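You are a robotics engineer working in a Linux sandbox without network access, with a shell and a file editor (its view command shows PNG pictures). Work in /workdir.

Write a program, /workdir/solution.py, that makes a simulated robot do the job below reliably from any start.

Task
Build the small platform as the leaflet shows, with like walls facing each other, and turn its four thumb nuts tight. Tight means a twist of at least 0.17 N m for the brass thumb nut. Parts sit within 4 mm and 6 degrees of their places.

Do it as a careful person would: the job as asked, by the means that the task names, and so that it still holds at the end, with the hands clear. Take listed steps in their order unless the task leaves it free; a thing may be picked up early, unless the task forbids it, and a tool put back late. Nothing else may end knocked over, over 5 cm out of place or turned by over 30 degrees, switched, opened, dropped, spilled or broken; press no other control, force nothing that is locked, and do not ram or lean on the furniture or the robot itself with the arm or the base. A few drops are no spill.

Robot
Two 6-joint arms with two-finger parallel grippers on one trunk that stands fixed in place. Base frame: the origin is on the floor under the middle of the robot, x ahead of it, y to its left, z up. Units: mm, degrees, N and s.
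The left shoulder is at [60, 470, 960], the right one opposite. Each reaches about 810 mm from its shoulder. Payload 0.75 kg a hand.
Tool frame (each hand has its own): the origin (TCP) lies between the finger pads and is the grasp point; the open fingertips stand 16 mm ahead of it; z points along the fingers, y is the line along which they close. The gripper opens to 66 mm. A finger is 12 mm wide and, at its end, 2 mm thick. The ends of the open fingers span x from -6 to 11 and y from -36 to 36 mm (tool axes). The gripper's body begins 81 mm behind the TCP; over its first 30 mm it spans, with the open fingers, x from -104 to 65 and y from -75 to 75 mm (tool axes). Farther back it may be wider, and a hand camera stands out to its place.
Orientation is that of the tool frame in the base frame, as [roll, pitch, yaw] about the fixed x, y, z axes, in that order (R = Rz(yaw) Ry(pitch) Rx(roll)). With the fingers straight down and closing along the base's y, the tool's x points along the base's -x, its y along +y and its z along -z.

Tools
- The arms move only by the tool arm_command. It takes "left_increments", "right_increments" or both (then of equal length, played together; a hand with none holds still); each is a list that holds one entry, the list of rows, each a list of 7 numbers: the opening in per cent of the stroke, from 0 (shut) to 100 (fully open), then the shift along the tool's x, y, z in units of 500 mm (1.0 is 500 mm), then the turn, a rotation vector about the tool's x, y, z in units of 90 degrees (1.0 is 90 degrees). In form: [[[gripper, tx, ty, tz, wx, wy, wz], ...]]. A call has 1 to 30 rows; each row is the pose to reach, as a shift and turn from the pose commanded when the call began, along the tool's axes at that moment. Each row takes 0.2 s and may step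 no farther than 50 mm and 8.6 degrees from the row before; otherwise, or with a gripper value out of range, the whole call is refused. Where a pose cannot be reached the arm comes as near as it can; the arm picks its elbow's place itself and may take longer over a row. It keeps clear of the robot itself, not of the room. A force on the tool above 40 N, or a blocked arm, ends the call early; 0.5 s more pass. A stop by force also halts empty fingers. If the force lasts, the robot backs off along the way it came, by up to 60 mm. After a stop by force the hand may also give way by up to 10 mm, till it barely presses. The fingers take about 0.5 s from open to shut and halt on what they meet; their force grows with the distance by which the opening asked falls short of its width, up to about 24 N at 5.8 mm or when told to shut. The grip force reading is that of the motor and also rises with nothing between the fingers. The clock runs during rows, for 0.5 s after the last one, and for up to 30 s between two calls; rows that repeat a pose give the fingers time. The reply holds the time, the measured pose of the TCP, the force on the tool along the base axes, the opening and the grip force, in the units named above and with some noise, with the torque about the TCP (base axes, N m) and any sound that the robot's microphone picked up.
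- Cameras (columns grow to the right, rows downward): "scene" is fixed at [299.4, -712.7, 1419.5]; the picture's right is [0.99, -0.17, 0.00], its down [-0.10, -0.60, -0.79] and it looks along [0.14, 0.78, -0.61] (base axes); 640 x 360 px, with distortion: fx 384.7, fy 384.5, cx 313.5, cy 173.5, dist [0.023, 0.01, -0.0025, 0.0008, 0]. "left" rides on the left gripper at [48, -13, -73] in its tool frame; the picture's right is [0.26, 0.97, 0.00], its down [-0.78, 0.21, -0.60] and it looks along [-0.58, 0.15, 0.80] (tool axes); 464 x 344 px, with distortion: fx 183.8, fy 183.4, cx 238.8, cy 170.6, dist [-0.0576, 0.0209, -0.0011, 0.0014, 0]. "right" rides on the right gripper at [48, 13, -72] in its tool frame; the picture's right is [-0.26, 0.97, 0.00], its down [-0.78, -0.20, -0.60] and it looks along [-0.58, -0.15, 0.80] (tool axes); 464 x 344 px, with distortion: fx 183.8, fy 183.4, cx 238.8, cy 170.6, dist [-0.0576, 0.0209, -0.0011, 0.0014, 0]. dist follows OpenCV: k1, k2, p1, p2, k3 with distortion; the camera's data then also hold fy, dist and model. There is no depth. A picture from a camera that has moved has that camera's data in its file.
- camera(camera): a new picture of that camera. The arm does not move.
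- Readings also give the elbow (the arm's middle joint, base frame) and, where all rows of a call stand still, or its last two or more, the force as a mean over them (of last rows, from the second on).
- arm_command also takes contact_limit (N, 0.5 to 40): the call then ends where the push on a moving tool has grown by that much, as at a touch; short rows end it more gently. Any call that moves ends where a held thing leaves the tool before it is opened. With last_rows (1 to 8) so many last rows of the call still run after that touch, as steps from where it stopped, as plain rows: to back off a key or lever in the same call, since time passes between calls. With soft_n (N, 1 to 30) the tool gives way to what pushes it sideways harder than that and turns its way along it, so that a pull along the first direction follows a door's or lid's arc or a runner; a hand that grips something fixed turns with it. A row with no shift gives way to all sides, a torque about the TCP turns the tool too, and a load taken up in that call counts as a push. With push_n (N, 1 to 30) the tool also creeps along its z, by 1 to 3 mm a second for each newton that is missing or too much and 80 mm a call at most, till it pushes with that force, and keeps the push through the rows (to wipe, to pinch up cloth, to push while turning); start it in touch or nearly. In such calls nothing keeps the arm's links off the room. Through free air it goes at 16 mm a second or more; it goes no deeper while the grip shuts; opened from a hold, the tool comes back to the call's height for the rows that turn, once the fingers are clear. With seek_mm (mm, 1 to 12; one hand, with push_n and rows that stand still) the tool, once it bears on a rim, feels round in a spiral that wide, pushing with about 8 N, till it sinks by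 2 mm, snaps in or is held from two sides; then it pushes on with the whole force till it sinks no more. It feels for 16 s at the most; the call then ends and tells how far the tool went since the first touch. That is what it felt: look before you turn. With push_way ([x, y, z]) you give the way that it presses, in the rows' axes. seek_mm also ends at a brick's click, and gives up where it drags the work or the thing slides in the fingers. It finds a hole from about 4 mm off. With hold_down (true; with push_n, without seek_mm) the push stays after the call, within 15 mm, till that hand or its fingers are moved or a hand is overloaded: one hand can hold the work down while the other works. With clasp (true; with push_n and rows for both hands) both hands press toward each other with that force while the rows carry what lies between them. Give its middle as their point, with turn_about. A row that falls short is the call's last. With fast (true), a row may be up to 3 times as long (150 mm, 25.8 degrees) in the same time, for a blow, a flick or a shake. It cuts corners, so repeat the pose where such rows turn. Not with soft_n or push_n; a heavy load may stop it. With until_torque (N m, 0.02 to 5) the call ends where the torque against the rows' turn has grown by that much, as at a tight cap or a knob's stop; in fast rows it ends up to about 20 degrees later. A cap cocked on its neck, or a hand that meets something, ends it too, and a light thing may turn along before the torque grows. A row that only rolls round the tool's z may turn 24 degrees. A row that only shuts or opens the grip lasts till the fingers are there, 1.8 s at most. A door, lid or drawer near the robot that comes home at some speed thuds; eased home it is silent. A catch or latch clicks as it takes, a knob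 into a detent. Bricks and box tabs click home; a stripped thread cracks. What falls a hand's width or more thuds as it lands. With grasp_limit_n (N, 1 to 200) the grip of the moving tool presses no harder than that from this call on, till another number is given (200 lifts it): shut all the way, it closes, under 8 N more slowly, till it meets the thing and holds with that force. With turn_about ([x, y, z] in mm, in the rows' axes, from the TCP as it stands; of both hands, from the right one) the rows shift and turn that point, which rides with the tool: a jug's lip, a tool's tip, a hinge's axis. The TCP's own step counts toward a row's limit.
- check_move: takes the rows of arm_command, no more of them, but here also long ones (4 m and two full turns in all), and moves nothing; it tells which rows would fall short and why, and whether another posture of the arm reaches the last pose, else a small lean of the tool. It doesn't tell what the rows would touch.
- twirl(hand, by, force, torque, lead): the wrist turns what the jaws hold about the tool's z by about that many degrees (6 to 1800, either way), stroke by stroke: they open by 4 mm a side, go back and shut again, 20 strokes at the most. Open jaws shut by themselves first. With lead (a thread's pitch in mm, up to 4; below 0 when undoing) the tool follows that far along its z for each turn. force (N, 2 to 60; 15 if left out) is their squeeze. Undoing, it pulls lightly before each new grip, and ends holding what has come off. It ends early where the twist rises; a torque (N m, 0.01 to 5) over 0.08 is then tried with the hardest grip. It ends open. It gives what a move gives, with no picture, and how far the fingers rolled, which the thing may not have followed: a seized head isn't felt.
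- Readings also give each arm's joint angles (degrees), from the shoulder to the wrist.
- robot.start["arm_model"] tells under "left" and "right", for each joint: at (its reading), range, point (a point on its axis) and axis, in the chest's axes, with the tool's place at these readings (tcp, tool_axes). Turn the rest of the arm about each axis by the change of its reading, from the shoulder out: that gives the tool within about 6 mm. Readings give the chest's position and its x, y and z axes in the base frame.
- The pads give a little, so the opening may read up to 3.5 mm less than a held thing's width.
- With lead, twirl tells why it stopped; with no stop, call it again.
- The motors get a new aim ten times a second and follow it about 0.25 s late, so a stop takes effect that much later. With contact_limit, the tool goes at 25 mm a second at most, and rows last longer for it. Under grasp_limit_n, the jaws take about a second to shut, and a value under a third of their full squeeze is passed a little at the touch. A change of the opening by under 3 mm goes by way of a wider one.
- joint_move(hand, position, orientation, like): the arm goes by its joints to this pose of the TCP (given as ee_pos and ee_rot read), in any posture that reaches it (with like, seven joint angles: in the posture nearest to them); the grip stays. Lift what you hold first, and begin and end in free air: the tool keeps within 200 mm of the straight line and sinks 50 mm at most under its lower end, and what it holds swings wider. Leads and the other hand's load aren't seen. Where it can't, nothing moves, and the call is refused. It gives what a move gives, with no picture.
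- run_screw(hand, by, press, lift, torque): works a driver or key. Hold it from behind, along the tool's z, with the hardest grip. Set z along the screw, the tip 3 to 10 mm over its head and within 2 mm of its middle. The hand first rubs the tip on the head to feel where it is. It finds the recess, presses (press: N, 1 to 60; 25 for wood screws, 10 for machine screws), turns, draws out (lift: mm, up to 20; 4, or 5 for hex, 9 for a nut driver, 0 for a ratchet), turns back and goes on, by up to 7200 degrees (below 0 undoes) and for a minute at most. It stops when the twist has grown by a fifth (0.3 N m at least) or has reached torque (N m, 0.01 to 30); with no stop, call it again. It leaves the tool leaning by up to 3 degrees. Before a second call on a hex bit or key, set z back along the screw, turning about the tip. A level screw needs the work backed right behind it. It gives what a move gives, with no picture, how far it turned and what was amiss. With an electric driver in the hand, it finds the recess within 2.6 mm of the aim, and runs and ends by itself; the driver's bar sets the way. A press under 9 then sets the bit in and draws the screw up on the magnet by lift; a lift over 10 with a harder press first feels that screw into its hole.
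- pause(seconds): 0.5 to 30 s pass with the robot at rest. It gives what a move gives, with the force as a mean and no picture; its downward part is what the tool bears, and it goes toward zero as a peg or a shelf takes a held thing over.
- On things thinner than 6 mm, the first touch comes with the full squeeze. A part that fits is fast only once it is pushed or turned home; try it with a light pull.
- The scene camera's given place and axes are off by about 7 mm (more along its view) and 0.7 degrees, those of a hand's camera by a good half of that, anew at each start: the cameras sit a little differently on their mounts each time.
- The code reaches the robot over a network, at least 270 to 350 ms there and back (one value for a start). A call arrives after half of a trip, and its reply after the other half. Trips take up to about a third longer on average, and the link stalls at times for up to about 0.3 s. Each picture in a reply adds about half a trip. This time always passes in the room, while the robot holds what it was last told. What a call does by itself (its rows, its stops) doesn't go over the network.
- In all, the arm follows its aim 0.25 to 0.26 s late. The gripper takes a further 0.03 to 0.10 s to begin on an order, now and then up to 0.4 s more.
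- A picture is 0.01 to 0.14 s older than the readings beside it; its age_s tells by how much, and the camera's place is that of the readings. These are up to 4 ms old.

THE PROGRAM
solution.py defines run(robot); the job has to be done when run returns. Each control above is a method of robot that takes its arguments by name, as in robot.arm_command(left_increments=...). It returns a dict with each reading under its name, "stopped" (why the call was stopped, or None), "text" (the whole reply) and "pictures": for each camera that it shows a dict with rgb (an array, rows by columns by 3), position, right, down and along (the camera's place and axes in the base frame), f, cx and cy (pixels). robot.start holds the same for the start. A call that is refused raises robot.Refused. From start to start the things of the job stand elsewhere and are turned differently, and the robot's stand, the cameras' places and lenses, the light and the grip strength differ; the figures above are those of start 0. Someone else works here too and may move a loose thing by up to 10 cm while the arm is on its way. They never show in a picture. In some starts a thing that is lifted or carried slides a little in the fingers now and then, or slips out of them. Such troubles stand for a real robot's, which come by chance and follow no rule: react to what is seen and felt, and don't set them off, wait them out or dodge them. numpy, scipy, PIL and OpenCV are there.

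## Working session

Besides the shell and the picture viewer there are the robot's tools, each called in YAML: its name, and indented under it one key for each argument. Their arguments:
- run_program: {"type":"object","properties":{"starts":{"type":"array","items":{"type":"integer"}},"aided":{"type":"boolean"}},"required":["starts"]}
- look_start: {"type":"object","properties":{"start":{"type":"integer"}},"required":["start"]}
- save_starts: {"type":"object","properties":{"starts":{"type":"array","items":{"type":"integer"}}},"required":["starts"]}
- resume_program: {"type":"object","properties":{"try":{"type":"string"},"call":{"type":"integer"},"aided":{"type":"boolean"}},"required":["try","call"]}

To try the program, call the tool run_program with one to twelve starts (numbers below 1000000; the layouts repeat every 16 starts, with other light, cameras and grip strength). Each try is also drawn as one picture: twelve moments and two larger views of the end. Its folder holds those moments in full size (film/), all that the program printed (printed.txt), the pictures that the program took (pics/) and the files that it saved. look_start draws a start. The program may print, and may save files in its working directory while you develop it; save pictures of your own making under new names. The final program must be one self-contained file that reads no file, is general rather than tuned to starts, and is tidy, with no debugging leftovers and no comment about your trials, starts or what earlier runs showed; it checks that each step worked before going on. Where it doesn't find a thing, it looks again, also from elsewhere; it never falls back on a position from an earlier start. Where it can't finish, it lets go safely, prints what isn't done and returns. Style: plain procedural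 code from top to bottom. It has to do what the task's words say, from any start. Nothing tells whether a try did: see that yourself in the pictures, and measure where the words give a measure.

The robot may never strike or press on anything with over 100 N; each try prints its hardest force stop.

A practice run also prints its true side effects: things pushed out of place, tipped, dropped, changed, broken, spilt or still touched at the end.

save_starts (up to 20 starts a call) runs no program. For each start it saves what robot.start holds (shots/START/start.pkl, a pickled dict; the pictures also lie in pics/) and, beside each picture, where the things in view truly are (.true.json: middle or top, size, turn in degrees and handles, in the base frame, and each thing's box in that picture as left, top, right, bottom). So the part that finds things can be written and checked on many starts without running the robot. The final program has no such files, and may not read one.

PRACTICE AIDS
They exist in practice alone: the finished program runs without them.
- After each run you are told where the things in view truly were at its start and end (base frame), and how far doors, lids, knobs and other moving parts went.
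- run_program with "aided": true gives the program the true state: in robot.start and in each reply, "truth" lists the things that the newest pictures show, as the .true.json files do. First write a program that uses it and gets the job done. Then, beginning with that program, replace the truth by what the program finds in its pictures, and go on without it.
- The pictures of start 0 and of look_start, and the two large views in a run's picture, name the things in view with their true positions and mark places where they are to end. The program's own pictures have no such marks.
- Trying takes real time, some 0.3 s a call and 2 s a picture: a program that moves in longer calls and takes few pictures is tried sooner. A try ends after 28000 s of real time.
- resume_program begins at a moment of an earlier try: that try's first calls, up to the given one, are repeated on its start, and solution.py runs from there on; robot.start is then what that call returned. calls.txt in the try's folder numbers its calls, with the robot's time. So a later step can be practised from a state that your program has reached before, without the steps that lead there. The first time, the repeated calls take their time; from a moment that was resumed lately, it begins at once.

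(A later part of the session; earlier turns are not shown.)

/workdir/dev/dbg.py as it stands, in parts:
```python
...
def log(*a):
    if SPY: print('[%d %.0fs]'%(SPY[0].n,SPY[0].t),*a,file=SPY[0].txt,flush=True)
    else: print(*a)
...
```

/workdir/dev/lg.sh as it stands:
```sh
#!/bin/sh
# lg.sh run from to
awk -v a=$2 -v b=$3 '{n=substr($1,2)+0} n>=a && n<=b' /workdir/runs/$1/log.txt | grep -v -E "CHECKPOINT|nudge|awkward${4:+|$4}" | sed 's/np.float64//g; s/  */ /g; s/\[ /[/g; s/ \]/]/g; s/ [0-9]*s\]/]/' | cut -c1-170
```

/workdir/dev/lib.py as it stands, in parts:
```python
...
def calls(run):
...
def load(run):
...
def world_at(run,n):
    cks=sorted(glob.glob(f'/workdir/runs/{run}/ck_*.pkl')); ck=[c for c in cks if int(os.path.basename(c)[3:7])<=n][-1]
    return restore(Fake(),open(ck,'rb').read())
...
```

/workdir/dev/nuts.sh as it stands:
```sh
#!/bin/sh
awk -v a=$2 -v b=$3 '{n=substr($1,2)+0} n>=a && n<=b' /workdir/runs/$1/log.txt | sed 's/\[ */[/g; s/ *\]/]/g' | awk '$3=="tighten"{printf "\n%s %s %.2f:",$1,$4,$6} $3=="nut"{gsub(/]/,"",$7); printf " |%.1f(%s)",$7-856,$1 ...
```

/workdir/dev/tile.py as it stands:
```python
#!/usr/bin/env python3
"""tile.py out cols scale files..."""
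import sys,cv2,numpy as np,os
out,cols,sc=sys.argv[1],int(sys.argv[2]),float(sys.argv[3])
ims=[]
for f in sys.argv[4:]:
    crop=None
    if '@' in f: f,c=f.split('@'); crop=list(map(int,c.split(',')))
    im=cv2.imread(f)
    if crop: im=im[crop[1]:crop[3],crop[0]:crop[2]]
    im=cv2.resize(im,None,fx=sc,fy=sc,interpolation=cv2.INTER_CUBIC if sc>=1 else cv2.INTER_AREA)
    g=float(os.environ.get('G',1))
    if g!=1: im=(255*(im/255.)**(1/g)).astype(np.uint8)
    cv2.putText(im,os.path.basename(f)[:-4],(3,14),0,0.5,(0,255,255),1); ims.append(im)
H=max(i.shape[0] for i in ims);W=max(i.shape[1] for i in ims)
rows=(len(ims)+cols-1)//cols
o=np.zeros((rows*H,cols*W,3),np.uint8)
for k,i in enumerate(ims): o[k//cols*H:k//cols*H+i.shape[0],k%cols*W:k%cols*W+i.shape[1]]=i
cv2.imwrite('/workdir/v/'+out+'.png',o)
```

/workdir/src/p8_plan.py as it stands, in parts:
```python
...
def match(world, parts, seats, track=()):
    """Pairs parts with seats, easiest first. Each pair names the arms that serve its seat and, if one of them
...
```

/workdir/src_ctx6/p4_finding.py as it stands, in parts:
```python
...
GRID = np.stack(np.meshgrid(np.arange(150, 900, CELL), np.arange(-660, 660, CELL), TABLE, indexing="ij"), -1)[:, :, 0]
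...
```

run_program:
  starts: [32,33,38,43]
  aided: true

```text
start 32: the program ran to its end; ended at 2274 s after 1066 calls; force stops 0; side effects: kit nut is still touched; kit nut is still touched; picture: runs/028_start32/film.png
truly, at the start (base frame, mm): platform base middle [629.0, 114.0, 805.0], turned 162.0 degrees; slotted post middle [703.0, -185.0, 790.0], turned 110.0 degrees; slotted post middle [462.0, -140.0, 790.0], turned 53.0 degrees; slotted post middle [384.0, -180.0, 790.0], turned 93.0 degrees; slotted post middle [464.0, -2.0, 790.0], turned -15.0 degrees; white wall panel middle [534.0, 441.0, 795.0], turned 1.0 degrees; black wall panel middle [535.0, 401.0, 795.0], turned 1.0 degrees; black wall panel middle [536.0, 321.0, 795.0], turned 1.0 degrees; white wall panel middle [536.0, 361.0, 795.0], turned 1.0 degrees; top plate middle [570.0, -277.0, 759.0], turned -88.0 degrees; brass thumb nut middle [445.0, 96.0, 748.0], turned 90.0 degrees; brass thumb nut middle [451.0, 163.0, 748.0], turned -175.0 degrees; brass thumb nut middle [540.0, -81.0, 748.0], turned 131.0 degrees; brass thumb nut middle [557.0, -146.0, 748.0], turned 67.0 degrees; panel rack middle [535.0, 381.0, 755.0], turned -89.0 degrees
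truly, at the end (base frame, mm): platform base middle [275.0, 84.0, 781.0], turned -179.0 degrees; slotted post middle [215.0, 149.0, 748.0], turned -179.0 degrees; slotted post middle [218.0, 15.0, 749.0], turned 91.0 degrees; slotted post middle [337.0, 153.0, 805.0], turned 2.0 degrees; slotted post middle [340.0, 18.0, 807.0], turned -90.0 degrees; white wall panel middle [277.0, 16.0, 778.0], turned 2.0 degrees; black wall panel middle [215.0, 82.0, 749.0], turned -89.0 degrees; black wall panel middle [337.0, 87.0, 807.0], turned -89.0 degrees; white wall panel middle [275.0, 151.0, 777.0], turned 2.0 degrees; top plate middle [255.0, 83.0, 825.0], turned 2.0 degrees; brass thumb nut middle [307.0, 153.0, 868.0], turned 53.0 degrees; brass thumb nut middle [188.0, 150.0, 805.0], turned 137.0 degrees; brass thumb nut middle [188.0, 15.0, 812.0], turned 125.0 degrees; brass thumb nut middle [312.0, 18.0, 864.0], turned 21.0 degrees; panel rack middle [535.0, 381.0, 755.0], turned -89.0 degrees
Setback: a nut does not sit in its place.
Setback: the left arm was stopped: stopped in row 7 (left hand): the held thing left the tool; the commanded pose is now the measured one.
Setback: the base is not to be seen.
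Setback: the base is not to be seen.
Setback: the base is not to be seen.
Not done: nuts to set: 1, nuts to tighten: 3

start 33: the program ran to its end; ended at 1904 s after 961 calls; force stops 0; side effects: none; picture: runs/028_start33/film.png
truly, at the start (base frame, mm): platform base middle [498.0, -3.0, 805.0], turned 142.0 degrees; slotted post middle [288.0, -148.0, 790.0], turned -106.0 degrees; slotted post middle [389.0, -251.0, 790.0], turned 4.0 degrees; slotted post middle [439.0, -168.0, 790.0], turned -29.0 degrees; slotted post middle [459.0, -223.0, 790.0], turned -137.0 degrees; white wall panel middle [500.0, 317.0, 795.0], turned -9.0 degrees; black wall panel middle [494.0, 277.0, 795.0], turned -9.0 degrees; black wall panel middle [481.0, 198.0, 795.0], turned -9.0 degrees; white wall panel middle [488.0, 238.0, 795.0], turned -9.0 degrees; top plate middle [467.0, -384.0, 759.0], turned -76.0 degrees; brass thumb nut middle [295.0, 294.0, 748.0], turned -32.0 degrees; brass thumb nut middle [302.0, 88.0, 748.0], turned 166.0 degrees; brass thumb nut middle [293.0, -310.0, 748.0], turned -9.0 degrees; brass thumb nut middle [556.0, -199.0, 748.0], turned -97.0 degrees; plate rest middle [467.0, -384.0, 748.0], turned -76.0 degrees; panel rack middle [491.0, 258.0, 755.0], turned -99.0 degrees
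truly, at the end (base frame, mm): platform base middle [310.0, 50.0, 805.0], turned 171.0 degrees; slotted post middle [387.0, 106.0, 800.0], turned -99.0 degrees; slotted post middle [366.0, -27.0, 800.0], turned 81.0 degrees; slotted post middle [254.0, 127.0, 800.0], turned -9.0 degrees; slotted post middle [233.0, -7.0, 800.0], turned -9.0 degrees; white wall panel middle [321.0, 116.0, 801.0], turned -9.0 degrees; white wall panel middle [299.0, -17.0, 801.0], turned -9.0 degrees; top plate middle [310.0, 49.0, 853.0], turned -8.0 degrees; brass thumb nut middle [387.0, 107.0, 864.0], turned -16.0 degrees; brass thumb nut middle [253.0, 127.0, 864.0], turned 39.0 degrees; brass thumb nut middle [366.0, -27.0, 864.0], turned -78.0 degrees; brass thumb nut middle [233.0, -6.0, 864.0], turned -5.0 degrees; plate rest middle [467.0, -384.0, 748.0], turned -76.0 degrees; panel rack middle [491.0, 258.0, 755.0], turned -99.0 degrees
Done. Twist on the nuts, N m: 0.23, 0.29, 0.32, 0.32

start 38: the program ran to its end; ended at 2401 s after 1379 calls; force stops 0; side effects: none; picture: runs/028_start38/film.png
truly, at the start (base frame, mm): platform base middle [496.0, 74.0, 805.0], turned -93.0 degrees; slotted post middle [583.0, -118.0, 790.0], turned -43.0 degrees; slotted post middle [463.0, -148.0, 790.0], turned -101.0 degrees; slotted post middle [457.0, 272.0, 790.0], turned 50.0 degrees; slotted post middle [318.0, -38.0, 790.0], turned -111.0 degrees; white wall panel middle [587.0, 365.0, 795.0], turned -4.0 degrees; black wall panel middle [584.0, 326.0, 795.0], turned -4.0 degrees; black wall panel middle [579.0, 246.0, 795.0], turned -4.0 degrees; white wall panel middle [582.0, 286.0, 795.0], turned -4.0 degrees; top plate middle [468.0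, -317.0, 759.0], turned -66.0 degrees; brass thumb nut middle [471.0, 375.0, 748.0], turned -131.0 degrees; brass thumb nut middle [401.0, 473.0, 748.0], turned -140.0 degrees; brass thumb nut middle [315.0, 18.0, 748.0], turned -22.0 degrees; brass thumb nut middle [638.0, -31.0, 748.0], turned -75.0 degrees
truly, at the end (base frame, mm): platform base middle [380.0, 18.0, 805.0], turned -97.0 degrees; slotted post middle [321.0, 93.0, 800.0], turned -7.0 degrees; slotted post middle [305.0, -41.0, 800.0], turned -97.0 degrees; slotted post middle [456.0, 77.0, 800.0], turned 84.0 degrees; slotted post middle [439.0, -57.0, 800.0], turned -97.0 degrees; white wall panel middle [372.0, -50.0, 801.0], turned -7.0 degrees; black wall panel middle [314.0, 25.0, 801.0], turned -97.0 degrees; white wall panel middle [389.0, 84.0, 801.0], turned -7.0 degrees; top plate middle [380.0, 18.0, 853.0], turned -7.0 degrees; brass thumb nut middle [321.0, 93.0, 864.0], turned 106.0 degrees; brass thumb nut middle [305.0, -41.0, 864.0], turned 100.0 degrees; brass thumb nut middle [455.0, 77.0, 864.0], turned 1.0 degrees; brass thumb nut middle [439.0, -57.0, 864.0], turned 77.0 degrees; plate rest middle [468.0, -317.0, 748.0], turned -66.0 degrees; panel rack middle [583.0, 306.0, 755.0], turned -94.0 degrees
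Done. Twist on the nuts, N m: 0.21, 0.22, 0.21, 0.22

start 43: the program ran to its end; ended at 1874 s after 952 calls; force stops 0; side effects: none; picture: runs/028_start43/film.png
truly, at the start (base frame, mm): platform base middle [365.0, 150.0, 805.0], turned -3.0 degrees; slotted post middle [426.0, -137.0, 790.0], turned 134.0 degrees; slotted post middle [511.0, 40.0, 790.0], turned -24.0 degrees; slotted post middle [613.0, 124.0, 790.0], turned -83.0 degrees; slotted post middle [390.0, -74.0, 790.0], turned 32.0 degrees; white wall panel middle [516.0, 407.0, 795.0], turned -3.0 degrees; black wall panel middle [514.0, 367.0, 795.0], turned -3.0 degrees; black wall panel middle [509.0, 287.0, 795.0], turned -3.0 degrees; white wall panel middle [512.0, 327.0, 795.0], turned -3.0 degrees; top plate middle [401.0, -318.0, 759.0], turned -109.0 degrees; brass thumb nut middle [288.0, 469.0, 748.0], turned 168.0 degrees; brass thumb nut middle [512.0, 520.0, 748.0], turned 52.0 degrees; brass thumb nut middle [317.0, 4.0, 748.0], turned -10.0 degrees; brass thumb nut middle [368.0, 7.0, 748.0], turned -113.0 degrees; panel rack middle [513.0, 347.0, 755.0], turned -93.0 degrees; plate rest middle [401.0, -318.0, 748.0], turned -109.0 degrees
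truly, at the end (base frame, mm): platform base middle [358.0, 156.0, 805.0], turned -4.0 degrees; slotted post middle [286.0, 94.0, 800.0], turned 178.0 degrees; slotted post middle [430.0, 219.0, 800.0], turned -6.0 degrees; slotted post middle [420.0, 84.0, 800.0], turned 178.0 degrees; slotted post middle [295.0, 229.0, 800.0], turned -4.0 degrees; white wall panel middle [354.0, 89.0, 801.0], turned -4.0 degrees; black wall panel middle [291.0, 161.0, 801.0], turned -94.0 degrees; white wall panel middle [363.0, 224.0, 801.0], turned -4.0 degrees; top plate middle [358.0, 156.0, 853.0], turned 176.0 degrees; brass thumb nut middle [286.0, 94.0, 864.0], turned 91.0 degrees; brass thumb nut middle [296.0, 229.0, 864.0], turned -114.0 degrees; brass thumb nut middle [420.0, 84.0, 864.0], turned -76.0 degrees; brass thumb nut middle [430.0, 219.0, 864.0], turned -11.0 degrees; plate rest middle [401.0, -318.0, 748.0], turned -109.0 degrees; panel rack middle [513.0, 347.0, 755.0], turned -93.0 degrees
Done. Twist on the nuts, N m: 0.24, 0.23, 0.27, 0.24
```

```bash
cd /workdir; grep -n -E "TROUBLE|STOPPED|TEXT" runs/028_start32/log.txt | cut -c1-160 | head -30
```

```text
121:[209 490s] STOPPED arm_command stopped in row 7 (right hand): the force on the tool changed by as much as was asked; the commanded pose now lies on the row'
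122:[209 490s] TEXT stopped in row 7 (right hand): the force on the tool changed by as much as was asked; the commanded pose now lies on the row's line, as far 
356:[552 1273s] TROUBLE in seat the nut does not go in
365:[562 1297s] TROUBLE in seat the nut does not go in
605:[950 1922s] TROUBLE a nut does not sit in its place
619:[999 2019s] STOPPED arm_command stopped in row 3 (left hand): the force on the tool changed by as much as was asked; the commanded pose now lies on the row'
620:[999 2019s] TEXT stopped in row 3 (left hand): the force on the tool changed by as much as was asked; the commanded pose now lies on the row's line, as far 
621:[1001 2022s] STOPPED arm_command stopped in row 4 (left hand): the force on the tool changed by as much as was asked; the commanded pose now lies on the row
622:[1001 2022s] TEXT stopped in row 4 (left hand): the force on the tool changed by as much as was asked; the commanded pose now lies on the row's line, as far
628:[1007 2031s] TROUBLE in seat something is in the left hand's way
631:[1012 2039s] STOPPED arm_command stopped in row 3 (left hand): the force on the tool changed by as much as was asked; the commanded pose now lies on the row
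632:[1012 2039s] TEXT stopped in row 3 (left hand): the force on the tool changed by as much as was asked; the commanded pose now lies on the row's line, as far
638:[1019 2049s] TROUBLE in seat something is in the left hand's way
639:[1020 2051s] STOPPED arm_command stopped in row 7 (left hand): the held thing left the tool; the commanded pose is now the measured one
640:[1020 2051s] TEXT stopped in row 7 (left hand): the held thing left the tool; the commanded pose is now the measured one
641:[1021 2052s] TROUBLE the left arm was stopped: stopped in row 7 (left hand): the held thing left the tool; the commanded pose is now the measured one
645:[1035 2091s] TROUBLE the base is not to be seen
649:[1049 2162s] TROUBLE the base is not to be seen
653:[1063 2234s] TROUBLE the base is not to be seen
```

View /workdir/runs/028_start32/film.png

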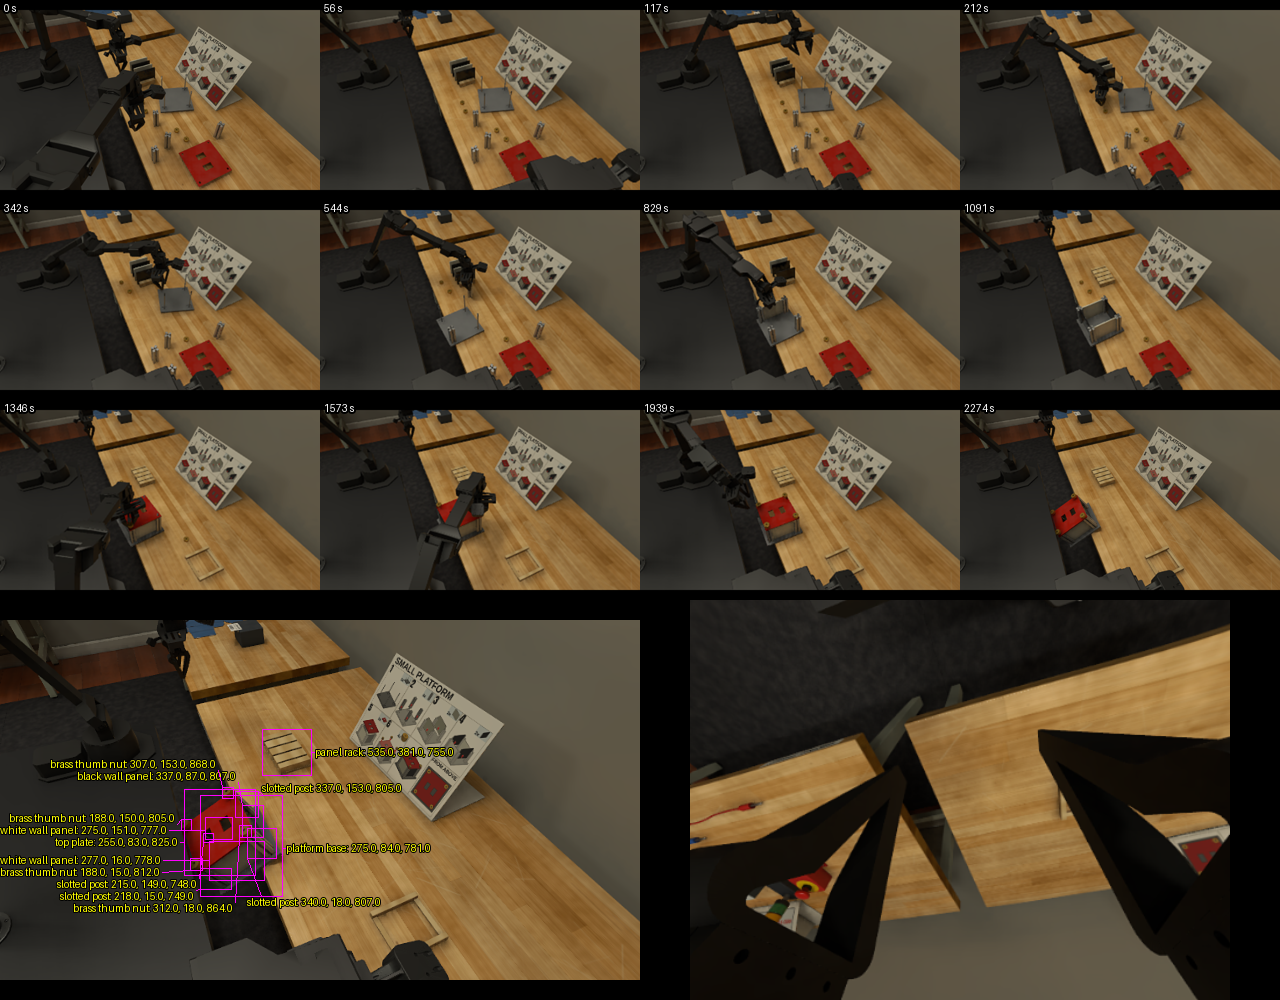

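```bash
cd /workdir && dev/lg.sh 028_start32 915 1022; ls runs/028_start32 | grep snap_09[45]; grep -h "inspect nut" runs/028_*/log.txt | cut -c1-100
```

```text
[919] twists [0.13 0.04 0.1 0.14 0.19 0.15 0.22] 22.3 [-1.1 0. -0.7]
[922] nut 0.89 [308.23 93.74 854.3] T(-3.8 1.7 3.3 y155 t2) 0.7
[930] twists [0.26 0.2 0.15 0.08 0.18 0.31 0.34] 22.7 [-0.9 -0.3 -0.3]
[933] nut 0.91 [308.69 94.18 853.79] T(-3.3 2.2 2.8 y145 t2) 1.0
[942] twists [0.23 0.19 0.1 0.12 0.29 0.34 0.32] 22.9 [-0.4 -1.9 -1.]
[950] locate left 3 0.63 [377.7 26.6 740.] rv[0. 0. 89.5] moved [7.5 7.8 0.] rv[0. 0. -4.2] T(-4.3 1.6 0.0 y180 t2)
[950] inspect nut 0.89 [-1.35 -0.89 -3.8] T(-2.6 0.8 1.2 y139 t2)
[950] TROUBLE a nut does not sit in its place
[959] locate left 3 0.65 [378. 26.5 740.] rv[0. 0. 89.6] moved [-0.1 -0.4 0.] rv[0. 0. 0.2] T(-4.0 1.5 0.0 y180 t2)
[984] inspect nut 0.87 [-1.64 -0.72 -4.37] T(-2.7 135.7 -5.4 y138 t2)
[984] hint nut [309.2 93.6 852.2] rv[0. 0. 81.1] 86 30 87
[984] again nut 0.87 [309.2 93.6 852.2] rv[0. 0. 81.1] T(-2.8 135.6 -4.8 y138 t2)
[984] plan nut [(4.8)]
[988] pick nut left 0 [309.2 93.6 852.2] rv[0. 0. -68.9] 0.9 [-0.9 -0. 0.] rv[0. 0. 0.] T(-3.2 1.5 1.2 y139 t2)
[992] shut 22.8 [0. 0.68 -0.08]
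[994] grip 0.95 [1.1 0.2 -0.1] rv[0.2 0.9 -0.] gap 22.7 T(-2.4 1.3 1.1 y139 t4)
[997] grip 0.87 0.9 [-0.3 -0. -1.4] rv[0. 3.4 -0.] gap 22.1 T(-2.3 1.2 2.2 y135 t9)
[997] base 440 0.42 [-0.5 1.4 0.] rv[0. 0. 0.6]
[999] STOPPED arm_command stopped in row 3 (left hand): the force on the tool changed by as much as was asked; the commanded pose now lies on the row's line, as far along
[999] TEXT stopped in row 3 (left hand): the force on the tool changed by as much as was asked; the commanded pose now lies on the row's line, as far along as the tool go
[1001] STOPPED arm_command stopped in row 4 (left hand): the force on the tool changed by as much as was asked; the commanded pose now lies on the row's line, as far alon
[1001] TEXT stopped in row 4 (left hand): the force on the tool changed by as much as was asked; the commanded pose now lies on the row's line, as far along as the tool g
[1007] TROUBLE in seat something is in the left hand's way
[1010] grip 0.89 [-1.1 -0. -1.6] rv[-0.1 1.5 -0.] gap 22.1 T(-2.3 1.0 2.0 y136 t7)
[1010] base 444 0.48 [-1.1 -0.9 0.] rv[0. 0. -0.1]
[1012] STOPPED arm_command stopped in row 3 (left hand): the force on the tool changed by as much as was asked; the commanded pose now lies on the row's line, as far alon
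[1012] TEXT stopped in row 3 (left hand): the force on the tool changed by as much as was asked; the commanded pose now lies on the row's line, as far along as the tool g
[1019] TROUBLE in seat something is in the left hand's way
[1020] STOPPED arm_command stopped in row 7 (left hand): the held thing left the tool; the commanded pose is now the measured one
[1020] TEXT stopped in row 7 (left hand): the held thing left the tool; the commanded pose is now the measured one
[1021] TROUBLE the left arm was stopped: stopped in row 7 (left hand): the held thing left the tool; the commanded pose is now the measured one
snap_0950_126.jpg
snap_0950_127.jpg
snap_0950_128.jpg
[532 1222s] inspect nut 0.92 [-0.4   0.71 -0.03] T(-2.2 1.7 -0.0 y167 t0)
[591 1364s] inspect nut 0.91 [-0.51 -0.19  0.48] T(-2.1 1.2 0.5 y144 t0)
[623 1434s] inspect nut 0.93 [-0.1   0.06  0.06] T(-2.0 1.2 0.1 y55 t0)
[658 1508s] inspect nut 0.92 [-0.28 -0.25  0.65] T(-2.5 1.9 0.7 y75 t0)
[808 1721s] inspect nut 0.9 [-0.09 -0.13  0.12] T(-2.4 1.1 0.1 y21 t0)
[950 1922s] inspect nut 0.89 [-1.35 -0.89 -3.8 ] T(-2.6 0.8 1.2 y139 t2)
[984 1989s] inspect nut 0.87 [-1.64 -0.72 -4.37] T(-2.7 135.7 -5.4 y138 t2)
[444 1004s] inspect nut 0.9 [-0.57  0.89  0.41] T(3.9 -5.1 0.4 y129 t0)
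[501 1137s] inspect nut 0.89 [0.34 0.26 0.17] T(4.1 -7.0 0.2 y11 t0)
[531 1204s] inspect nut 0.89 [-0.33  0.11  0.38] T(2.1 -6.7 0.4 y-47 t0)
[565 1272s] inspect nut 0.89 [-0.37 -0.08  0.54] T(2.7 -4.6 0.5 y25 t0)
[677 1438s] inspect nut 0.87 [-0.41  0.03  0.41] T(1.9 -5.3 0.4 y-2 t0)
[764 1587s] inspect nut 0.88 [-0.49  0.64  0.15] T(3.4 -4.9 0.2 y41 t0)
[860 1736s] inspect nut 0.84 [ 0.59  0.24 -0.44] T(4.5 -6.6 -0.4 y-13 t0)
[958 1895s] inspect nut 0.88 [0.05 0.12 0.1 ] T(2.8 -6.0 0.1 y-78 t0)
[505 1127s] inspect nut 0.89 [-0.21  0.29  0.35] T(-6.3 -0.5 0.3 y129 t0)
[538 1198s] inspect nut 0.86 [-0.47 -0.05  0.24] T(-5.5 0.0 0.2 y123 t0)
[573 1268s] inspect nut 0.92 [-0.2  -0.07 -0.  ] T(-5.6 -0.0 -0.0 y97 t0)
[632 1406s] inspect nut 0.86 [0.4  0.05 0.1 ] T(-4.9 0.6 0.1 y21 t0)
[842 1682s] inspect nut 0.92 [ 0.17 -0.04 -0.48] T(-4.7 0.5 -0.5 y72 t0)
[1057 1953s] inspect nut 0.87 [-0.43 -0.14  0.01] T(-5.7 -0.4 0.0 y99 t0)
[1219 2179s] inspect nut 0.81 [ 0.19 -0.13 -0.05] T(-5.2 -0.4 -0.0 y2 t0)
[1376 2392s] inspect nut 0.84 [-0.33  0.09  0.41] T(-6.0 0.0 0.4 y106 t0)
[416 967s] inspect nut 0.89 [-0.23  0.02  0.04] T(2.7 -2.7 0.0 y69 t0)
[455 1059s] inspect nut 0.93 [0.08 0.33 0.42] T(3.0 -2.1 0.4 y-29 t0)
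[489 1130s] inspect nut 0.91 [ 0.18 -0.15  0.14] T(3.0 -2.5 0.1 y-50 t0)
[523 1199s] inspect nut 0.9 [ 0.47  0.01 -0.13] T(4.0 -3.1 -0.1 y13 t0)
[616 1348s] inspect nut 0.87 [ 0.4   0.03 -0.09] T(3.9 -2.8 -0.1 y-8 t0)
[722 1516s] inspect nut 0.87 [ 0.22 -0.25 -0.36] T(3.6 -3.5 -0.4 y-73 t0)
[844 1701s] inspect nut 0.86 [-0.23  0.07  0.26] T(3.1 -2.4 0.3 y91 t0)
[949 1866s] inspect nut 0.91 [-0.02  0.35  0.05] T(2.9 -2.7 0.0 y-114 t0)
```

```bash
cd /workdir && ls runs/028_start32/film runs/028_start32 | grep -v -E "^(snap_0[0-9]|ck_)" | tr '\n' ' '; grep -h "locate" runs/028_start32/log.txt | cut -c1-150 | sed 's/  */ /g' | tail -16 | head -9; G=0.6 python3 dev/tile.py t 2 4 $(ls runs/028_start32/film/* | tail -1)@220,150,380,290 $(ls runs/028_start32/film/* | head -2| tail -1)@270,110,430,250
```

```text
runs/028_start32: calls.txt film film.png log.pkl log.txt pics printed.txt snap_1010_148.jpg snap_1010_149.jpg snap_1030_150.jpg snap_1030_151.jpg snap_1030_152.jpg snap_1030_153.jpg snap_1030_154.jpg snap_1030_155.jpg snap_1035_156.jpg snap_1035_157.jpg snap_1035_158.jpg snap_1035_159.jpg snap_1035_160.jpg snap_1044_161.jpg snap_1044_162.jpg snap_1044_163.jpg snap_1044_164.jpg snap_1044_165.jpg snap_1044_166.jpg snap_1049_167.jpg snap_1049_168.jpg snap_1049_169.jpg snap_1049_170.jpg snap_1049_171.jpg snap_1058_172.jpg snap_1058_173.jpg snap_1058_174.jpg snap_1058_175.jpg snap_1058_176.jpg snap_1058_177.jpg snap_1063_178.jpg snap_1063_179.jpg snap_1063_180.jpg snap_1063_181.jpg snap_1063_182.jpg solution.py  runs/028_start32/film: 00_0s.png 01_56s.png 02_117s.png 03_212s.png 04_342s.png 05_544s.png 06_829s.png 07_1091s.png 08_1346s.png 09_1573s.png 10_1939s.png 11_2274s.png [569 1315s] locate left 3 0.85 [382.9 23.3 740. ] rv[ 0. 0. 96.9] moved [ 1.4 -2.2 0. ] rv[0. 0.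 0.4] T(-2.1 1.3 0.0 y-174 t0)
[591 1364s] locate right 3 0.81 [382.6 23.3 740. ] rv[ 0. 0. 96.7] moved [ 0. -0.3 0. ] rv[ 0. 0. -0.] T(-2.4 1.3 0.0 y-174 t0)
[623 1434s] locate left 3 0.85 [382.9 23.2 740. ] rv[ 0. 0. 96.7] moved [-0.2 -0.9 0. ] rv[ 0. 0. -0.1] T(-2.1 1.2 0.0 y-174 t0)
[658 1508s] locate right 3 0.81 [382.9 23.3 740. ] rv[ 0. 0. 96.7] moved [ 0.4 -0.3 0. ] rv[ 0. 0. -0.1] T(-2.1 1.3 0.0 y-174 t0)
[808 1721s] locate right 3 0.83 [385.8 20.1 740. ] rv[ 0. 0. 93.8] moved [-3.5 -3. 0. ] rv[ 0. 0. -2.9] T(-2.2 1.1 0.0 y-176 t0)
[950 1922s] locate left 3 0.63 [377.7 26.6 740. ] rv[ 0. 0. 89.5] moved [7.5 7.8 0. ] rv[ 0. 0. -4.2] T(-4.3 1.6 0.0 y180 t2)
[959 1943s] locate left 3 0.65 [378. 26.5 740. ] rv[ 0. 0. 89.6] moved [-0.1 -0.4 0. ] rv[0. 0. 0.2] T(-4.0 1.5 0.0 y180 t2)
[1030 2071s] locate left 3 0.19 [385.2 28.4 740. ] rv[ 0. 0. 93.] moved [ 1.9 -7.2 0. ] rv[0. 0. 3.4] T(110.2 -55.6 0.0 y-179 t25)
[1030 2071s] locate left 3 0.24 [393.3 65. 740. ] rv[ 0. 0. 73.5] moved [ 38.6 -15.1 0. ] rv[ 0. 0. -16.1] T(118.3 -19.0 0.0 y-179 t25)
```

```bash
cd /workdir && ls runs/028_start32/pics | tail -42 | tr '\n' ' '; G=0.7 python3 dev/tile.py t 3 0.55 runs/028_start32/snap_1035_1{56,57,58,59,60}.jpg runs/028_start32/snap_0950_126.jpg
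```

```text
746_right.json 746_right.png 756_right.json 756_right.png 762_right.json 762_right.png 788_right.json 788_right.png 810_right.json 810_right.png 835_right.json 835_right.png 851_right.json 851_right.png 863_right.json 863_right.png 865_right.json 865_right.png 867_right.json 867_right.png 870_left.json 870_left.png 882_left.json 882_left.png 887_left.json 887_left.png 893_left.json 893_left.png 899_left.json 899_left.png 904_left.json 904_left.png 927_left.json 927_left.png 951_left.json 951_left.png 971_left.json 971_left.png 983_left.json 983_left.png 994_left.json 994_left.png 
```

View /workdir/v/t.png

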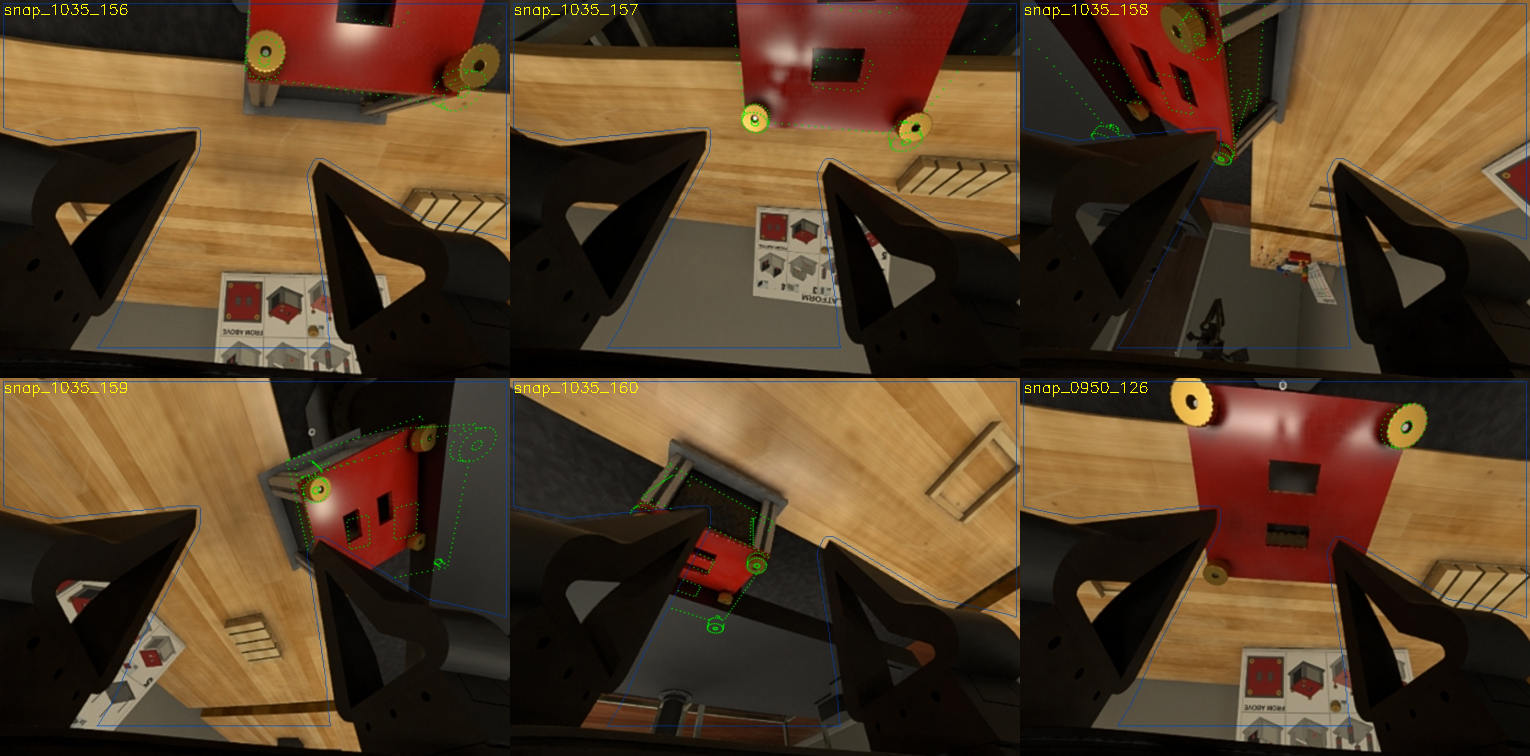

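```bash
cd /workdir && cat > dev/h5.py <<'E'
exec(open('/workdir/dev/lib.py').read())
for run in sys.argv[1:]:
    cs=calls(run); last=None; out=[]
    w=world_at(run,400); print(run,'near edge',np.interp([-200,0,200],GRID[0,:,1],w['near edge']))
    for c in cs:
        for t in c['r'].get('truth',[]) if c['name']=='camera' else []:
            if 'platform base' in t['name']:
                v=np.r_[t['centre'],t['yaw'],t['tilt']]
                if last is None or abs(v-last).max()>1.5 or v[4]!=last[4]: out.append('%d:%s'%(c['n'],','.join('%d'%x for x in v[[0,1,3,4]]))); last=v
    print(*out)
E
python3 dev/h5.py 028_start32 028_start33 028_start38 028_start43; grep -h "tighten" runs/028_*/log.txt | cut -c1-50 | tr '\n' ' '
```

```text
028_start32 near edge [318. 318. 318.]
7:629,114,162,0 158:385,22,-173,0 689:386,21,-175,0 730:388,19,-176,0 844:387,21,-177,0 910:383,24,-179,2 946:382,25,180,2 994:376,31,180,4 997:372,38,176,9 1010:370,38,177,7 1026:275,84,-178,25
028_start33 near edge [227.7  230.02 232.35]
7:498,-3,142,0 91:312,52,174,0 491:313,50,173,0 715:313,52,174,0 788:312,54,174,0 891:311,52,173,0 941:310,50,172,0
028_start38 near edge [270. 270. 270.]
7:496,74,-93,0 111:386,22,-98,0 695:385,20,-100,0 769:384,18,-101,0 896:383,16,-100,0 968:382,14,-99,0 1100:381,16,-97,0 1324:380,18,-97,0
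028_start43 near edge [230. 230. 230.]
7:365,150,-3,0 547:363,151,-2,0 652:364,152,0,0 747:363,152,-2,0 763:360,153,-3,0 863:359,155,-4,0
[668 1523s] tighten right drag 0.05031226350689755 [819 1741s] tighten left drag 0.03514117012561516 [575 1286s] tighten right drag 0.02713832589752810 [688 1457s] tighten left drag 0.05479062342803097 [774 1601s] tighten left drag 0.03673336937176922 [871 1756s] tighten right drag 0.04676725243711134 [643 1426s] tighten right drag 0.04008452276374209 [852 1695s] tighten right drag 0.03246438078196783 [1068 1973s] tighten left drag 0.05481238305663176 [1229 2192s] tighten left drag 0.04642959238726884 [533 1213s] tighten left drag 0.029634244698143707 [626 1363s] tighten left drag 0.03737192808586506 [732 1530s] tighten left drag 0.031182755538271784 [854 1715s] tighten left drag 0.03122360707421255 
```

```bash
cd /workdir; cat > dev/h6.py <<'E'
exec(open('/workdir/dev/lib.py').read())
E={}
for d in sorted(glob.glob('/workdir/runs/02[3-8]_start*')):
    ck=sorted(glob.glob(d+'/ck_*'))
    if ck:
        w=pickle.load(open(ck[0],'rb'))
        if 'near edge' in w: E.setdefault(int(d.split('start')[1])%16,[]).append((w['near edge'],w['far edge']))
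for k in sorted(E): print(k,[np.interp([-200,200],GRID[0,:,1],e[0]).round().tolist() for e in E[k]])
pickle.dump({k:v[-1] for k,v in E.items()},open('/workdir/dev/edges.pkl','wb'))
E
python3 dev/h6.py; dev/nuts.sh 028_start38 640 860 | head -70
```

```text
0 [[318.0, 318.0], [318.0, 318.0]]
1 [[237.0, 239.0], [228.0, 232.0]]
2 [[274.0, 274.0], [274.0, 274.0]]
3 [[232.0, 232.0], [222.0, 222.0]]
4 [[270.0, 270.0]]
5 [[230.0, 230.0], [230.0, 230.0]]
6 [[270.0, 270.0], [270.0, 270.0], [270.0, 270.0]]
7 [[178.0, 178.0], [178.0, 178.0]]
8 [[270.0, 270.0]]
9 [[178.0, 178.0], [183.0, 181.0]]
10 [[226.0, 226.0], [230.0, 230.0]]
11 [[230.0, 230.0], [230.0, 230.0]]
12 [[270.0, 270.0]]
13 [[275.0, 273.0]]
14 [[226.0, 226.0], [226.0, 226.0]]
15 [[270.0, 270.0]]

[643 right .04: |6.5(0.5) S.03 g22.5 |6.1(1.1) S-.0 g23.1 |5.3(1.3) S.01 g22.4 |3.7(0.7) S.03 g22.7 |2.5(0.5) .08 |1.4(-.6) |0.4(-.6) .11 |1.0(1.0) [.05 .05 .03 .08 .16 .14 .18] g22.6 |0.5(0.5) [.15 .06 .03 .1 .21 .26 .14] g23.1 |0.1(0.1) [.07 .03 .13 .24 .18 .13 .12] g23.1 |0.0(0.0) [.08 .18 .19 .14 .09 .02 .1] g22.7 |-.2(-.2) [.14 .16 .08 .03 .07 .22 .17] g23.0 |-1.1(-1.1) [.01 . .1 .19 .2 .14 .11] g23.0 |-1.1(-1.1) [.12 .2 .15 .15 .03 .05 .13] g22.5
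[852 right .03: |6.4(0.4) S.03 g22.5
```

```bash
cd /workdir && cat > dev/h7.py <<'E'
# true extra turn of each tightened nut vs felt twist
exec(open('/workdir/dev/lib.py').read())
import re
for run in sys.argv[1:]:
    cs=calls(run); L=open(f'/workdir/runs/{run}/log.txt').read().split('\n')
    idx=[k for k,l in enumerate(L) if '] tighten' in l]+[len(L)]
    for a,b in zip(idx,idx[1:]):
        name=L[a].split()[3]; seq=[]; y0=None; g=0
        for l in L[a:b]:
            m=re.match(r'\[(\d+) \d+s\]\s+nut \S+ \[(.*?)\]',l)
            if m:
                n=int(m[1]); tr=cs[n-1]['r'].get('truth',[]); p=np.array(m[2].split(),float)
                nut=min([t for t in tr if 'nut' in t['name']],key=lambda t:np.linalg.norm(p-t['centre'])); pl=[t for t in tr if 'base' in t['name']]
                by=pl[0]['yaw'] if pl else by
                y=nut['yaw']-by; y0=y if y0 is None else y0; cur=(y0-y+180)%360-180
            m=re.match(r'\[(\d+) \d+s\]\s+twists \[(.*?)\]',l)
            if m: v=np.array(m[2].split(),float); seq.append('%d>%d'%(cur,100*np.mean(sorted(v)[-2:]))); g=cs[int(m[1])-1]['r'][name+'_grip_force']
        print(run,name[0],'grip',g,*seq)
E
python3 dev/h7.py 024_start{2,3,5,9} 028_start{32,33,38,43}
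```

```text
024_start2 l grip 28.1 14>37 26>28
024_start2 l grip 28.4 26>26 26>28
024_start2 l grip 28.5 16>36 27>31
024_start2 r grip 0
024_start2 r grip 0
024_start2 r grip 0
024_start2 r grip 0
024_start3 r grip 23.4 15>27 21>23
024_start3 l grip 22.6 22>21 24>24 24>23
024_start3 l grip 22.9 58>27 76>24
024_start3 l grip 23.0 18>23 23>22 24>24
024_start5 l grip 21.1 75>26 82>25
024_start5 r grip 21.1 3>24 16>22 17>24
024_start5 r grip 21.0 18>25 24>21 25>20 26>20 27>22 28>22 28>22
024_start5 l grip 20.6 10>28 21>26
024_start9 l grip 31.1 2>28 21>34
024_start9 r grip 31.0 9>26 18>37
024_start9 r grip 31.4 18>29 26>30
024_start9 l grip 30.8 27>30 29>29
028_start32 r grip 33.1 40>32 51>26
028_start32 l grip 33.0 -18>20 5>32 15>33
028_start33 r grip 33.2 -11>23 19>35
028_start33 l grip 32.9 78>34 87>28
028_start33 l grip 32.6 7>32 24>33
028_start33 r grip 32.3 15>32 28>31
028_start38 r grip 21.0 -7>17 13>23 17>21 19>18 20>19 20>19 21>17
028_start38 r grip 21.3 12>23 19>19 20>20 21>22 22>22 22>20 24>17
028_start38 l grip 20.7 3>22 17>18 17>18 18>17 20>18 19>21 20>18
028_start38 l grip 21.3 18>22 22>18 22>20 23>19 23>19 24>20 24>23
028_start43 l grip 23.3 1>23 18>25
028_start43 l grip 22.9 3>28 23>23
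028_start43 l grip 22.8 -34>27 -24>28
028_start43 l grip 22.9 75>30 82>24
```

```bash
cd /workdir && grep -E "TROUBLE|STOPPED" runs/028_start{33,38,43}/log.txt | cut -c1-150; dev/lg.sh 028_start32 533 592; dev/lg.sh 028_start38 574 633
```

```text
runs/028_start33/log.txt:[73 173s] STOPPED arm_command stopped in row 4 (left hand): the force on the tool changed by as much as was asked; the comman
runs/028_start33/log.txt:[150 356s] STOPPED arm_command stopped in row 7 (right hand): the force on the tool changed by as much as was asked; the comm
runs/028_start33/log.txt:[424 961s] TROUBLE in seat the nut does not go in
runs/028_start33/log.txt:[462 1046s] TROUBLE in seat the nut does not go in
runs/028_start33/log.txt:[472 1069s] TROUBLE in seat the nut does not go in
runs/028_start38/log.txt:[339 766s] TROUBLE in seat the panel does not go in
runs/028_start38/log.txt:[385 865s] TROUBLE in seat the panel does not go in
runs/028_start38/log.txt:[591 1312s] TROUBLE in seat the nut does not go in
runs/028_start38/log.txt:[599 1334s] TROUBLE in seat the nut does not go in
runs/028_start43/log.txt:[292 686s] TROUBLE in seat the panel does not go in
runs/028_start43/log.txt:[435 1016s] TROUBLE in seat the nut does not go in
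[536] pick nut right 0 [410.2 -400.8 740.] rv[0. 0. 11.6] 0.88 [0.4 -0.2 0.] rv[0. 0. 0.] T(-0.4 1.1 0.0 y61 t0)
[539] shut 22.4 [-0.66 0.98 1.8]
[541] grip 0.89 [0.5 1. 0.5] rv[0.2 0.1 -0.] gap 22.4 T(-1.1 1.4 0.2 y60 t0)
[544] grip 0.92 [-0.3 0.1 0.8] rv[-0.1 -1.1 0.] gap 22.4 T(-2.2 -0.5 1.7 y145 t0)
[544] base 419 0.85 [-0.8 0.8 0.] rv[0. 0. -0.2]
[549] over [0.16 -0.62 4.75] [-2.3 -3.9 0.2]
[551] touch [-0.14 0.73 -2.74] [-0.4 0. 0.7]
[552] grip 0.92 [-0.1 0. 0.3] rv[-0. -0.1 -0.] gap 22.4 T(-2.9 0.8 1.6 y145 t1)
[552] first -2.3
[552] TROUBLE in seat the nut does not go in
[555] grip 0.85 0.85 [0. -0. 0.] rv[0. -0.3 -0.] gap 22.4 T(-4.1 -0.1 1.5 y145 t1)
[555] base 415 0.84 [-0.3 1.7 0.] rv[0. 0. -0.2]
[559] over [0.52 0.17 5.38] [1.1 0.3 0.4]
[561] touch [1.02 0.93 -3.01] [0.8 0. 0.3]
[562] grip 0.9 [-0.1 0. 0.] rv[-0. 0.3 0.] gap 22.4 T(-2.7 0.8 2.0 y144 t1)
[562] first -2.9
[562] TROUBLE in seat the nut does not go in
[569] locate left 3 0.85 [382.9 23.3 740.] rv[0. 0. 96.9] moved [1.4 -2.2 0.] rv[0. 0. 0.4] T(-2.1 1.3 0.0 y-174 t0)
[573] grip 0.86 0.87 [-0. -0. 0.1] rv[0. -0.1 -0.] gap 22.4 T(-2.4 0.8 1.6 y145 t1)
[573] base 415 0.87 [0.1 0.6 0.] rv[0. 0. -0.1]
[576] over [0.49 0.7 5.1] [0.9 1.1 1.2]
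[578] touch [-0.35 0.5 -4.26] [0.8 0.3 0.6]
[579] grip 0.92 [-0. 0.1 0.] rv[-0. 0. 0.] gap 22.4 T(-2.3 0.8 1.7 y144 t1)
[579] first -4.2
[581] grip 0.92 [-0. 0. -0.] rv[0. 0.1 -0.] gap 22.4 T(-2.0 1.2 1.7 y144 t0)
[581] second -5.2 [0. 1.3 9.7]
[582] down -3 [-0.13 0.04 1.74] [-2.9 -2.5 5.7]
[583] grip 0.95 [-0. -0. 0.1] rv[0. -0.2 -0.] gap 22.4 T(-2.0 1.3 1.8 y144 t0)
[591] locate right 3 0.81 [382.6 23.3 740.] rv[0. 0. 96.7] moved [0. -0.3 0.] rv[0. 0. -0.] T(-2.4 1.3 0.0 y-174 t0)
[591] inspect nut 0.91 [-0.51 -0.19 0.48] T(-2.1 1.2 0.5 y144 t0)
[591] plan nut [(1.8), (3.7)]
[577] pick nut left 12 [368.1 339.8 740.] rv[0. 0. -22.8] 0.69 [-0.1 0. 0.] rv[0. 0. 0.] T(-8.0 0.9 0.0 y7 t0)
[580] shut 23.1 [-1.43 1.18 1.12]
[582] grip 0.95 [-0.1 0.6 0.7] rv[0.2 -0.7 -0.2] gap 23.1 T(-7.0 0.1 1.1 y6 t0)
[585] grip 0.98 [-0.4 -0. 0.3] rv[-0. 0.2 -0.] gap 23.1 T(-5.0 1.1 -0.1 y21 t1)
[585] base 109 0.79 [0.6 -0.1 0.] rv[0. 0. -0.1]
[588] over [1.12 0.16 3.31] [0.6 -1. 0.4]
[590] touch [0.77 -0.93 -3.] [1.1 0.7 1.7]
[591] grip 0.97 [-0.4 0. 0.2] rv[-0. 1.7 -0.] gap 23.1 T(-5.3 0.2 0.2 y22 t3)
[591] first -2.5
[591] TROUBLE in seat the nut does not go in
[594] grip 0.98 [-0.3 -0. 0.1] rv[0. 0.3 -0.] gap 23.1 T(-5.5 0.8 0.7 y22 t2)
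[594] base 92 0.79 [-0.1 0.1 0.] rv[0. 0. 0.]
[596] over [-0.02 0.33 5.28] [0.1 0.2 0.3]
[598] touch [0.38 -0.55 -2.65] [0.3 -1.5 1.1]
[599] grip 0.96 [-0.2 0. 0.1] rv[0. 0.3 0.] gap 23.1 T(-5.8 0.6 0.4 y22 t1)
[599] first -2.5
[599] TROUBLE in seat the nut does not go in
[606] locate right 3 0.84 [380.4 22.6 740.] rv[0. 0. 81.9] moved [-0.3 0.1 0.] rv[0. 0. 0.1] T(-5.6 0.6 0.0 y-98 t0)
[610] grip 0.98 [-0.1 -0. -0.] rv[-0. 0.2 -0.] gap 23.1 T(-5.8 0.9 0.8 y22 t0)
[610] base 100 0.78 [0.3 0.1 0.] rv[0. 0. -0.1]
[617] over [-0.75 -0.9 5.] [-1.8 2.7 -0.7]
[619] touch [0.4 -0.48 -3.71] [1. -1.8 0.7]
[620] grip 0.97 [-0.2 0. -0.1] rv[-0. 1.9 0.] gap 23.1 T(-5.7 0.6 0.1 y21 t3)
[620] first -3.5
[622] grip 0.97 [-0.2 0. -0.] rv[0. -0.5 0.] gap 23.1 T(-5.1 0.7 0.5 y20 t0)
[622] second -6.3 [3.1 -3.9 1.7]
[623] down -3 [0.08 -0.21 0.37] [-3.9 3.7 0.6]
[624] grip 0.97 [-0.1 -0. 0.1] rv[-0. -0.2 -0.] gap 23.1 T(-5.2 0.8 0.4 y21 t0)
[632] locate left 3 0.78 [380.3 22.4 740.] rv[0. 0. 81.8] moved [-0.5 -0.1 0.] rv[0. 0. 0.1] T(-5.7 0.4 0.0 y-98 t0)
[632] inspect nut 0.86 [0.4 0.05 0.1] T(-4.9 0.6 0.1 y21 t0)
```

```bash
cd /workdir && cat > dev/h8.py <<'E'
import re,sys,glob
for run in sys.argv[1:]:
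  for d in sorted(glob.glob('/workdir/runs/%s*'%run)):
    out=[]
    for l in open(d+'/log.txt'):
        w=l.split()
        if len(w)<4: continue
        if w[2]=='pick': out.append('|'+w[3][:2]+w[5])
        if w[2]=='first': out.append(' '+w[3])
        if w[2]=='second': out.append('/'+w[3])
        if w[2]=='ease': out.append('e')
        if w[2]=='TROUBLE': out.append('!' if w[3]=='in' else ' !!%s '%w[0])
    print(d.split('/')[-1],''.join(out))
E
python3 dev/h8.py 028;  dev/lg.sh 028_start38 330 350;
```

```text
028_start32 |po20|nu0|nu0|nu12|po50|po0 -4.5/-12.4e|po10 -5.5/-13.1|po20 -5.9/-11.4|po40 -4.2/-13.6|pa10 -4.4/-11.0|pa30 -9.1/-11.9|pa10 -4.9/-11.6|pa10 -5.8/-10.8|pl20 -4.7/-12.6|nu0 -4.3/-6.5|nu0 -2.3! -2.9! -4.2/-5.2|nu0 -3.2/-5.2|nu12 -3.7/-5.0 !![950 |nu0!! !![1021  !![1035  !![1049  !![1063 
028_start33 |nu0|po0 -5.7/-12.3|po10 -6.2/-12.8e|po20 -10.4/-11.6|po30 -4.6/-11.8|pa10 -4.6/-13.0|pa10 -3.8/-10.9|pa10 -5.0/-13.4|pa10 -5.7/-12.1|pl10 -4.7/-12.7|nu0 2.4! -5.0/-5.0|nu0 1.7! 1.8! -4.6/-6.0|nu0 -3.7/-3.9|nu0 -5.1/-6.1
028_start38 |po0|nu0|po0 -5.5/-12.5|po10 -7.6/-12.7|po10 -6.8/-12.4|po30 -8.4/-13.5|nu50|pa10 -5.0/-12.7|pa10 -2.8! -6.7/-14.7|pa10 -2.0! -4.2/-12.4|pa10 -12.0/-14.4|pl10 -7.7/-11.8|nu0 -4.9/-5.6|nu12 -4.2/-5.3|nu12 -3.3/-6.6|nu12 -2.5! -2.5! -3.5/-6.3
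028_start43 |po20 -7.9/-12.6e|po20 -6.3/-14.1|po20 -5.7/-13.5|po30 -5.6/-12.1|pa10 -5.7/-12.2|pa10 -4.7/-13.5|pa10 -2.2! -5.6/-13.9|pa10 -5.6/-10.9|pl40 -7.1/-14.4|nu0 -4.7/-6.8|nu0 2.2! -4.4/-6.3|nu0 -5.4/-6.2|nu0 -5.0/-6.4
[336] over [0.38 0.66 1.34] [0.7 -3.8 -0.2]
[338] touch [-1.22 -1.03 -3.41] [0.7 -1.4 -1.2]
[339] grip 0.78 0.78 [0.7 0. 0.1] rv[-0. -0.6 0.1] gap 3.9 T(-4.9 -0.2 -0.8 y-8 t1)
[339] first -2.8
[339] TROUBLE in seat the panel does not go in
[342] grip 0.81 0.81 [-0.1 -0.1 0.1] rv[-0. 0. -0.] gap 3.9 T(-4.6 -0.3 -0.4 y-9 t1)
[342] base 414 0.77 [-0.8 -0.4 0.] rv[0. 0. 0.]
[346] over [0.07 0.95 4.47] [1. -0.7 -0.8]
[348] touch [-0.73 -0.07 -6.89] [3.5 -6.5 0.2]
[349] grip 0.78 0.78 [0.6 0. -0.] rv[-0. -0.5 -0.] gap 3.9 T(-5.0 -0.3 -0.4 y-8 t1)
[349] first -6.7
```

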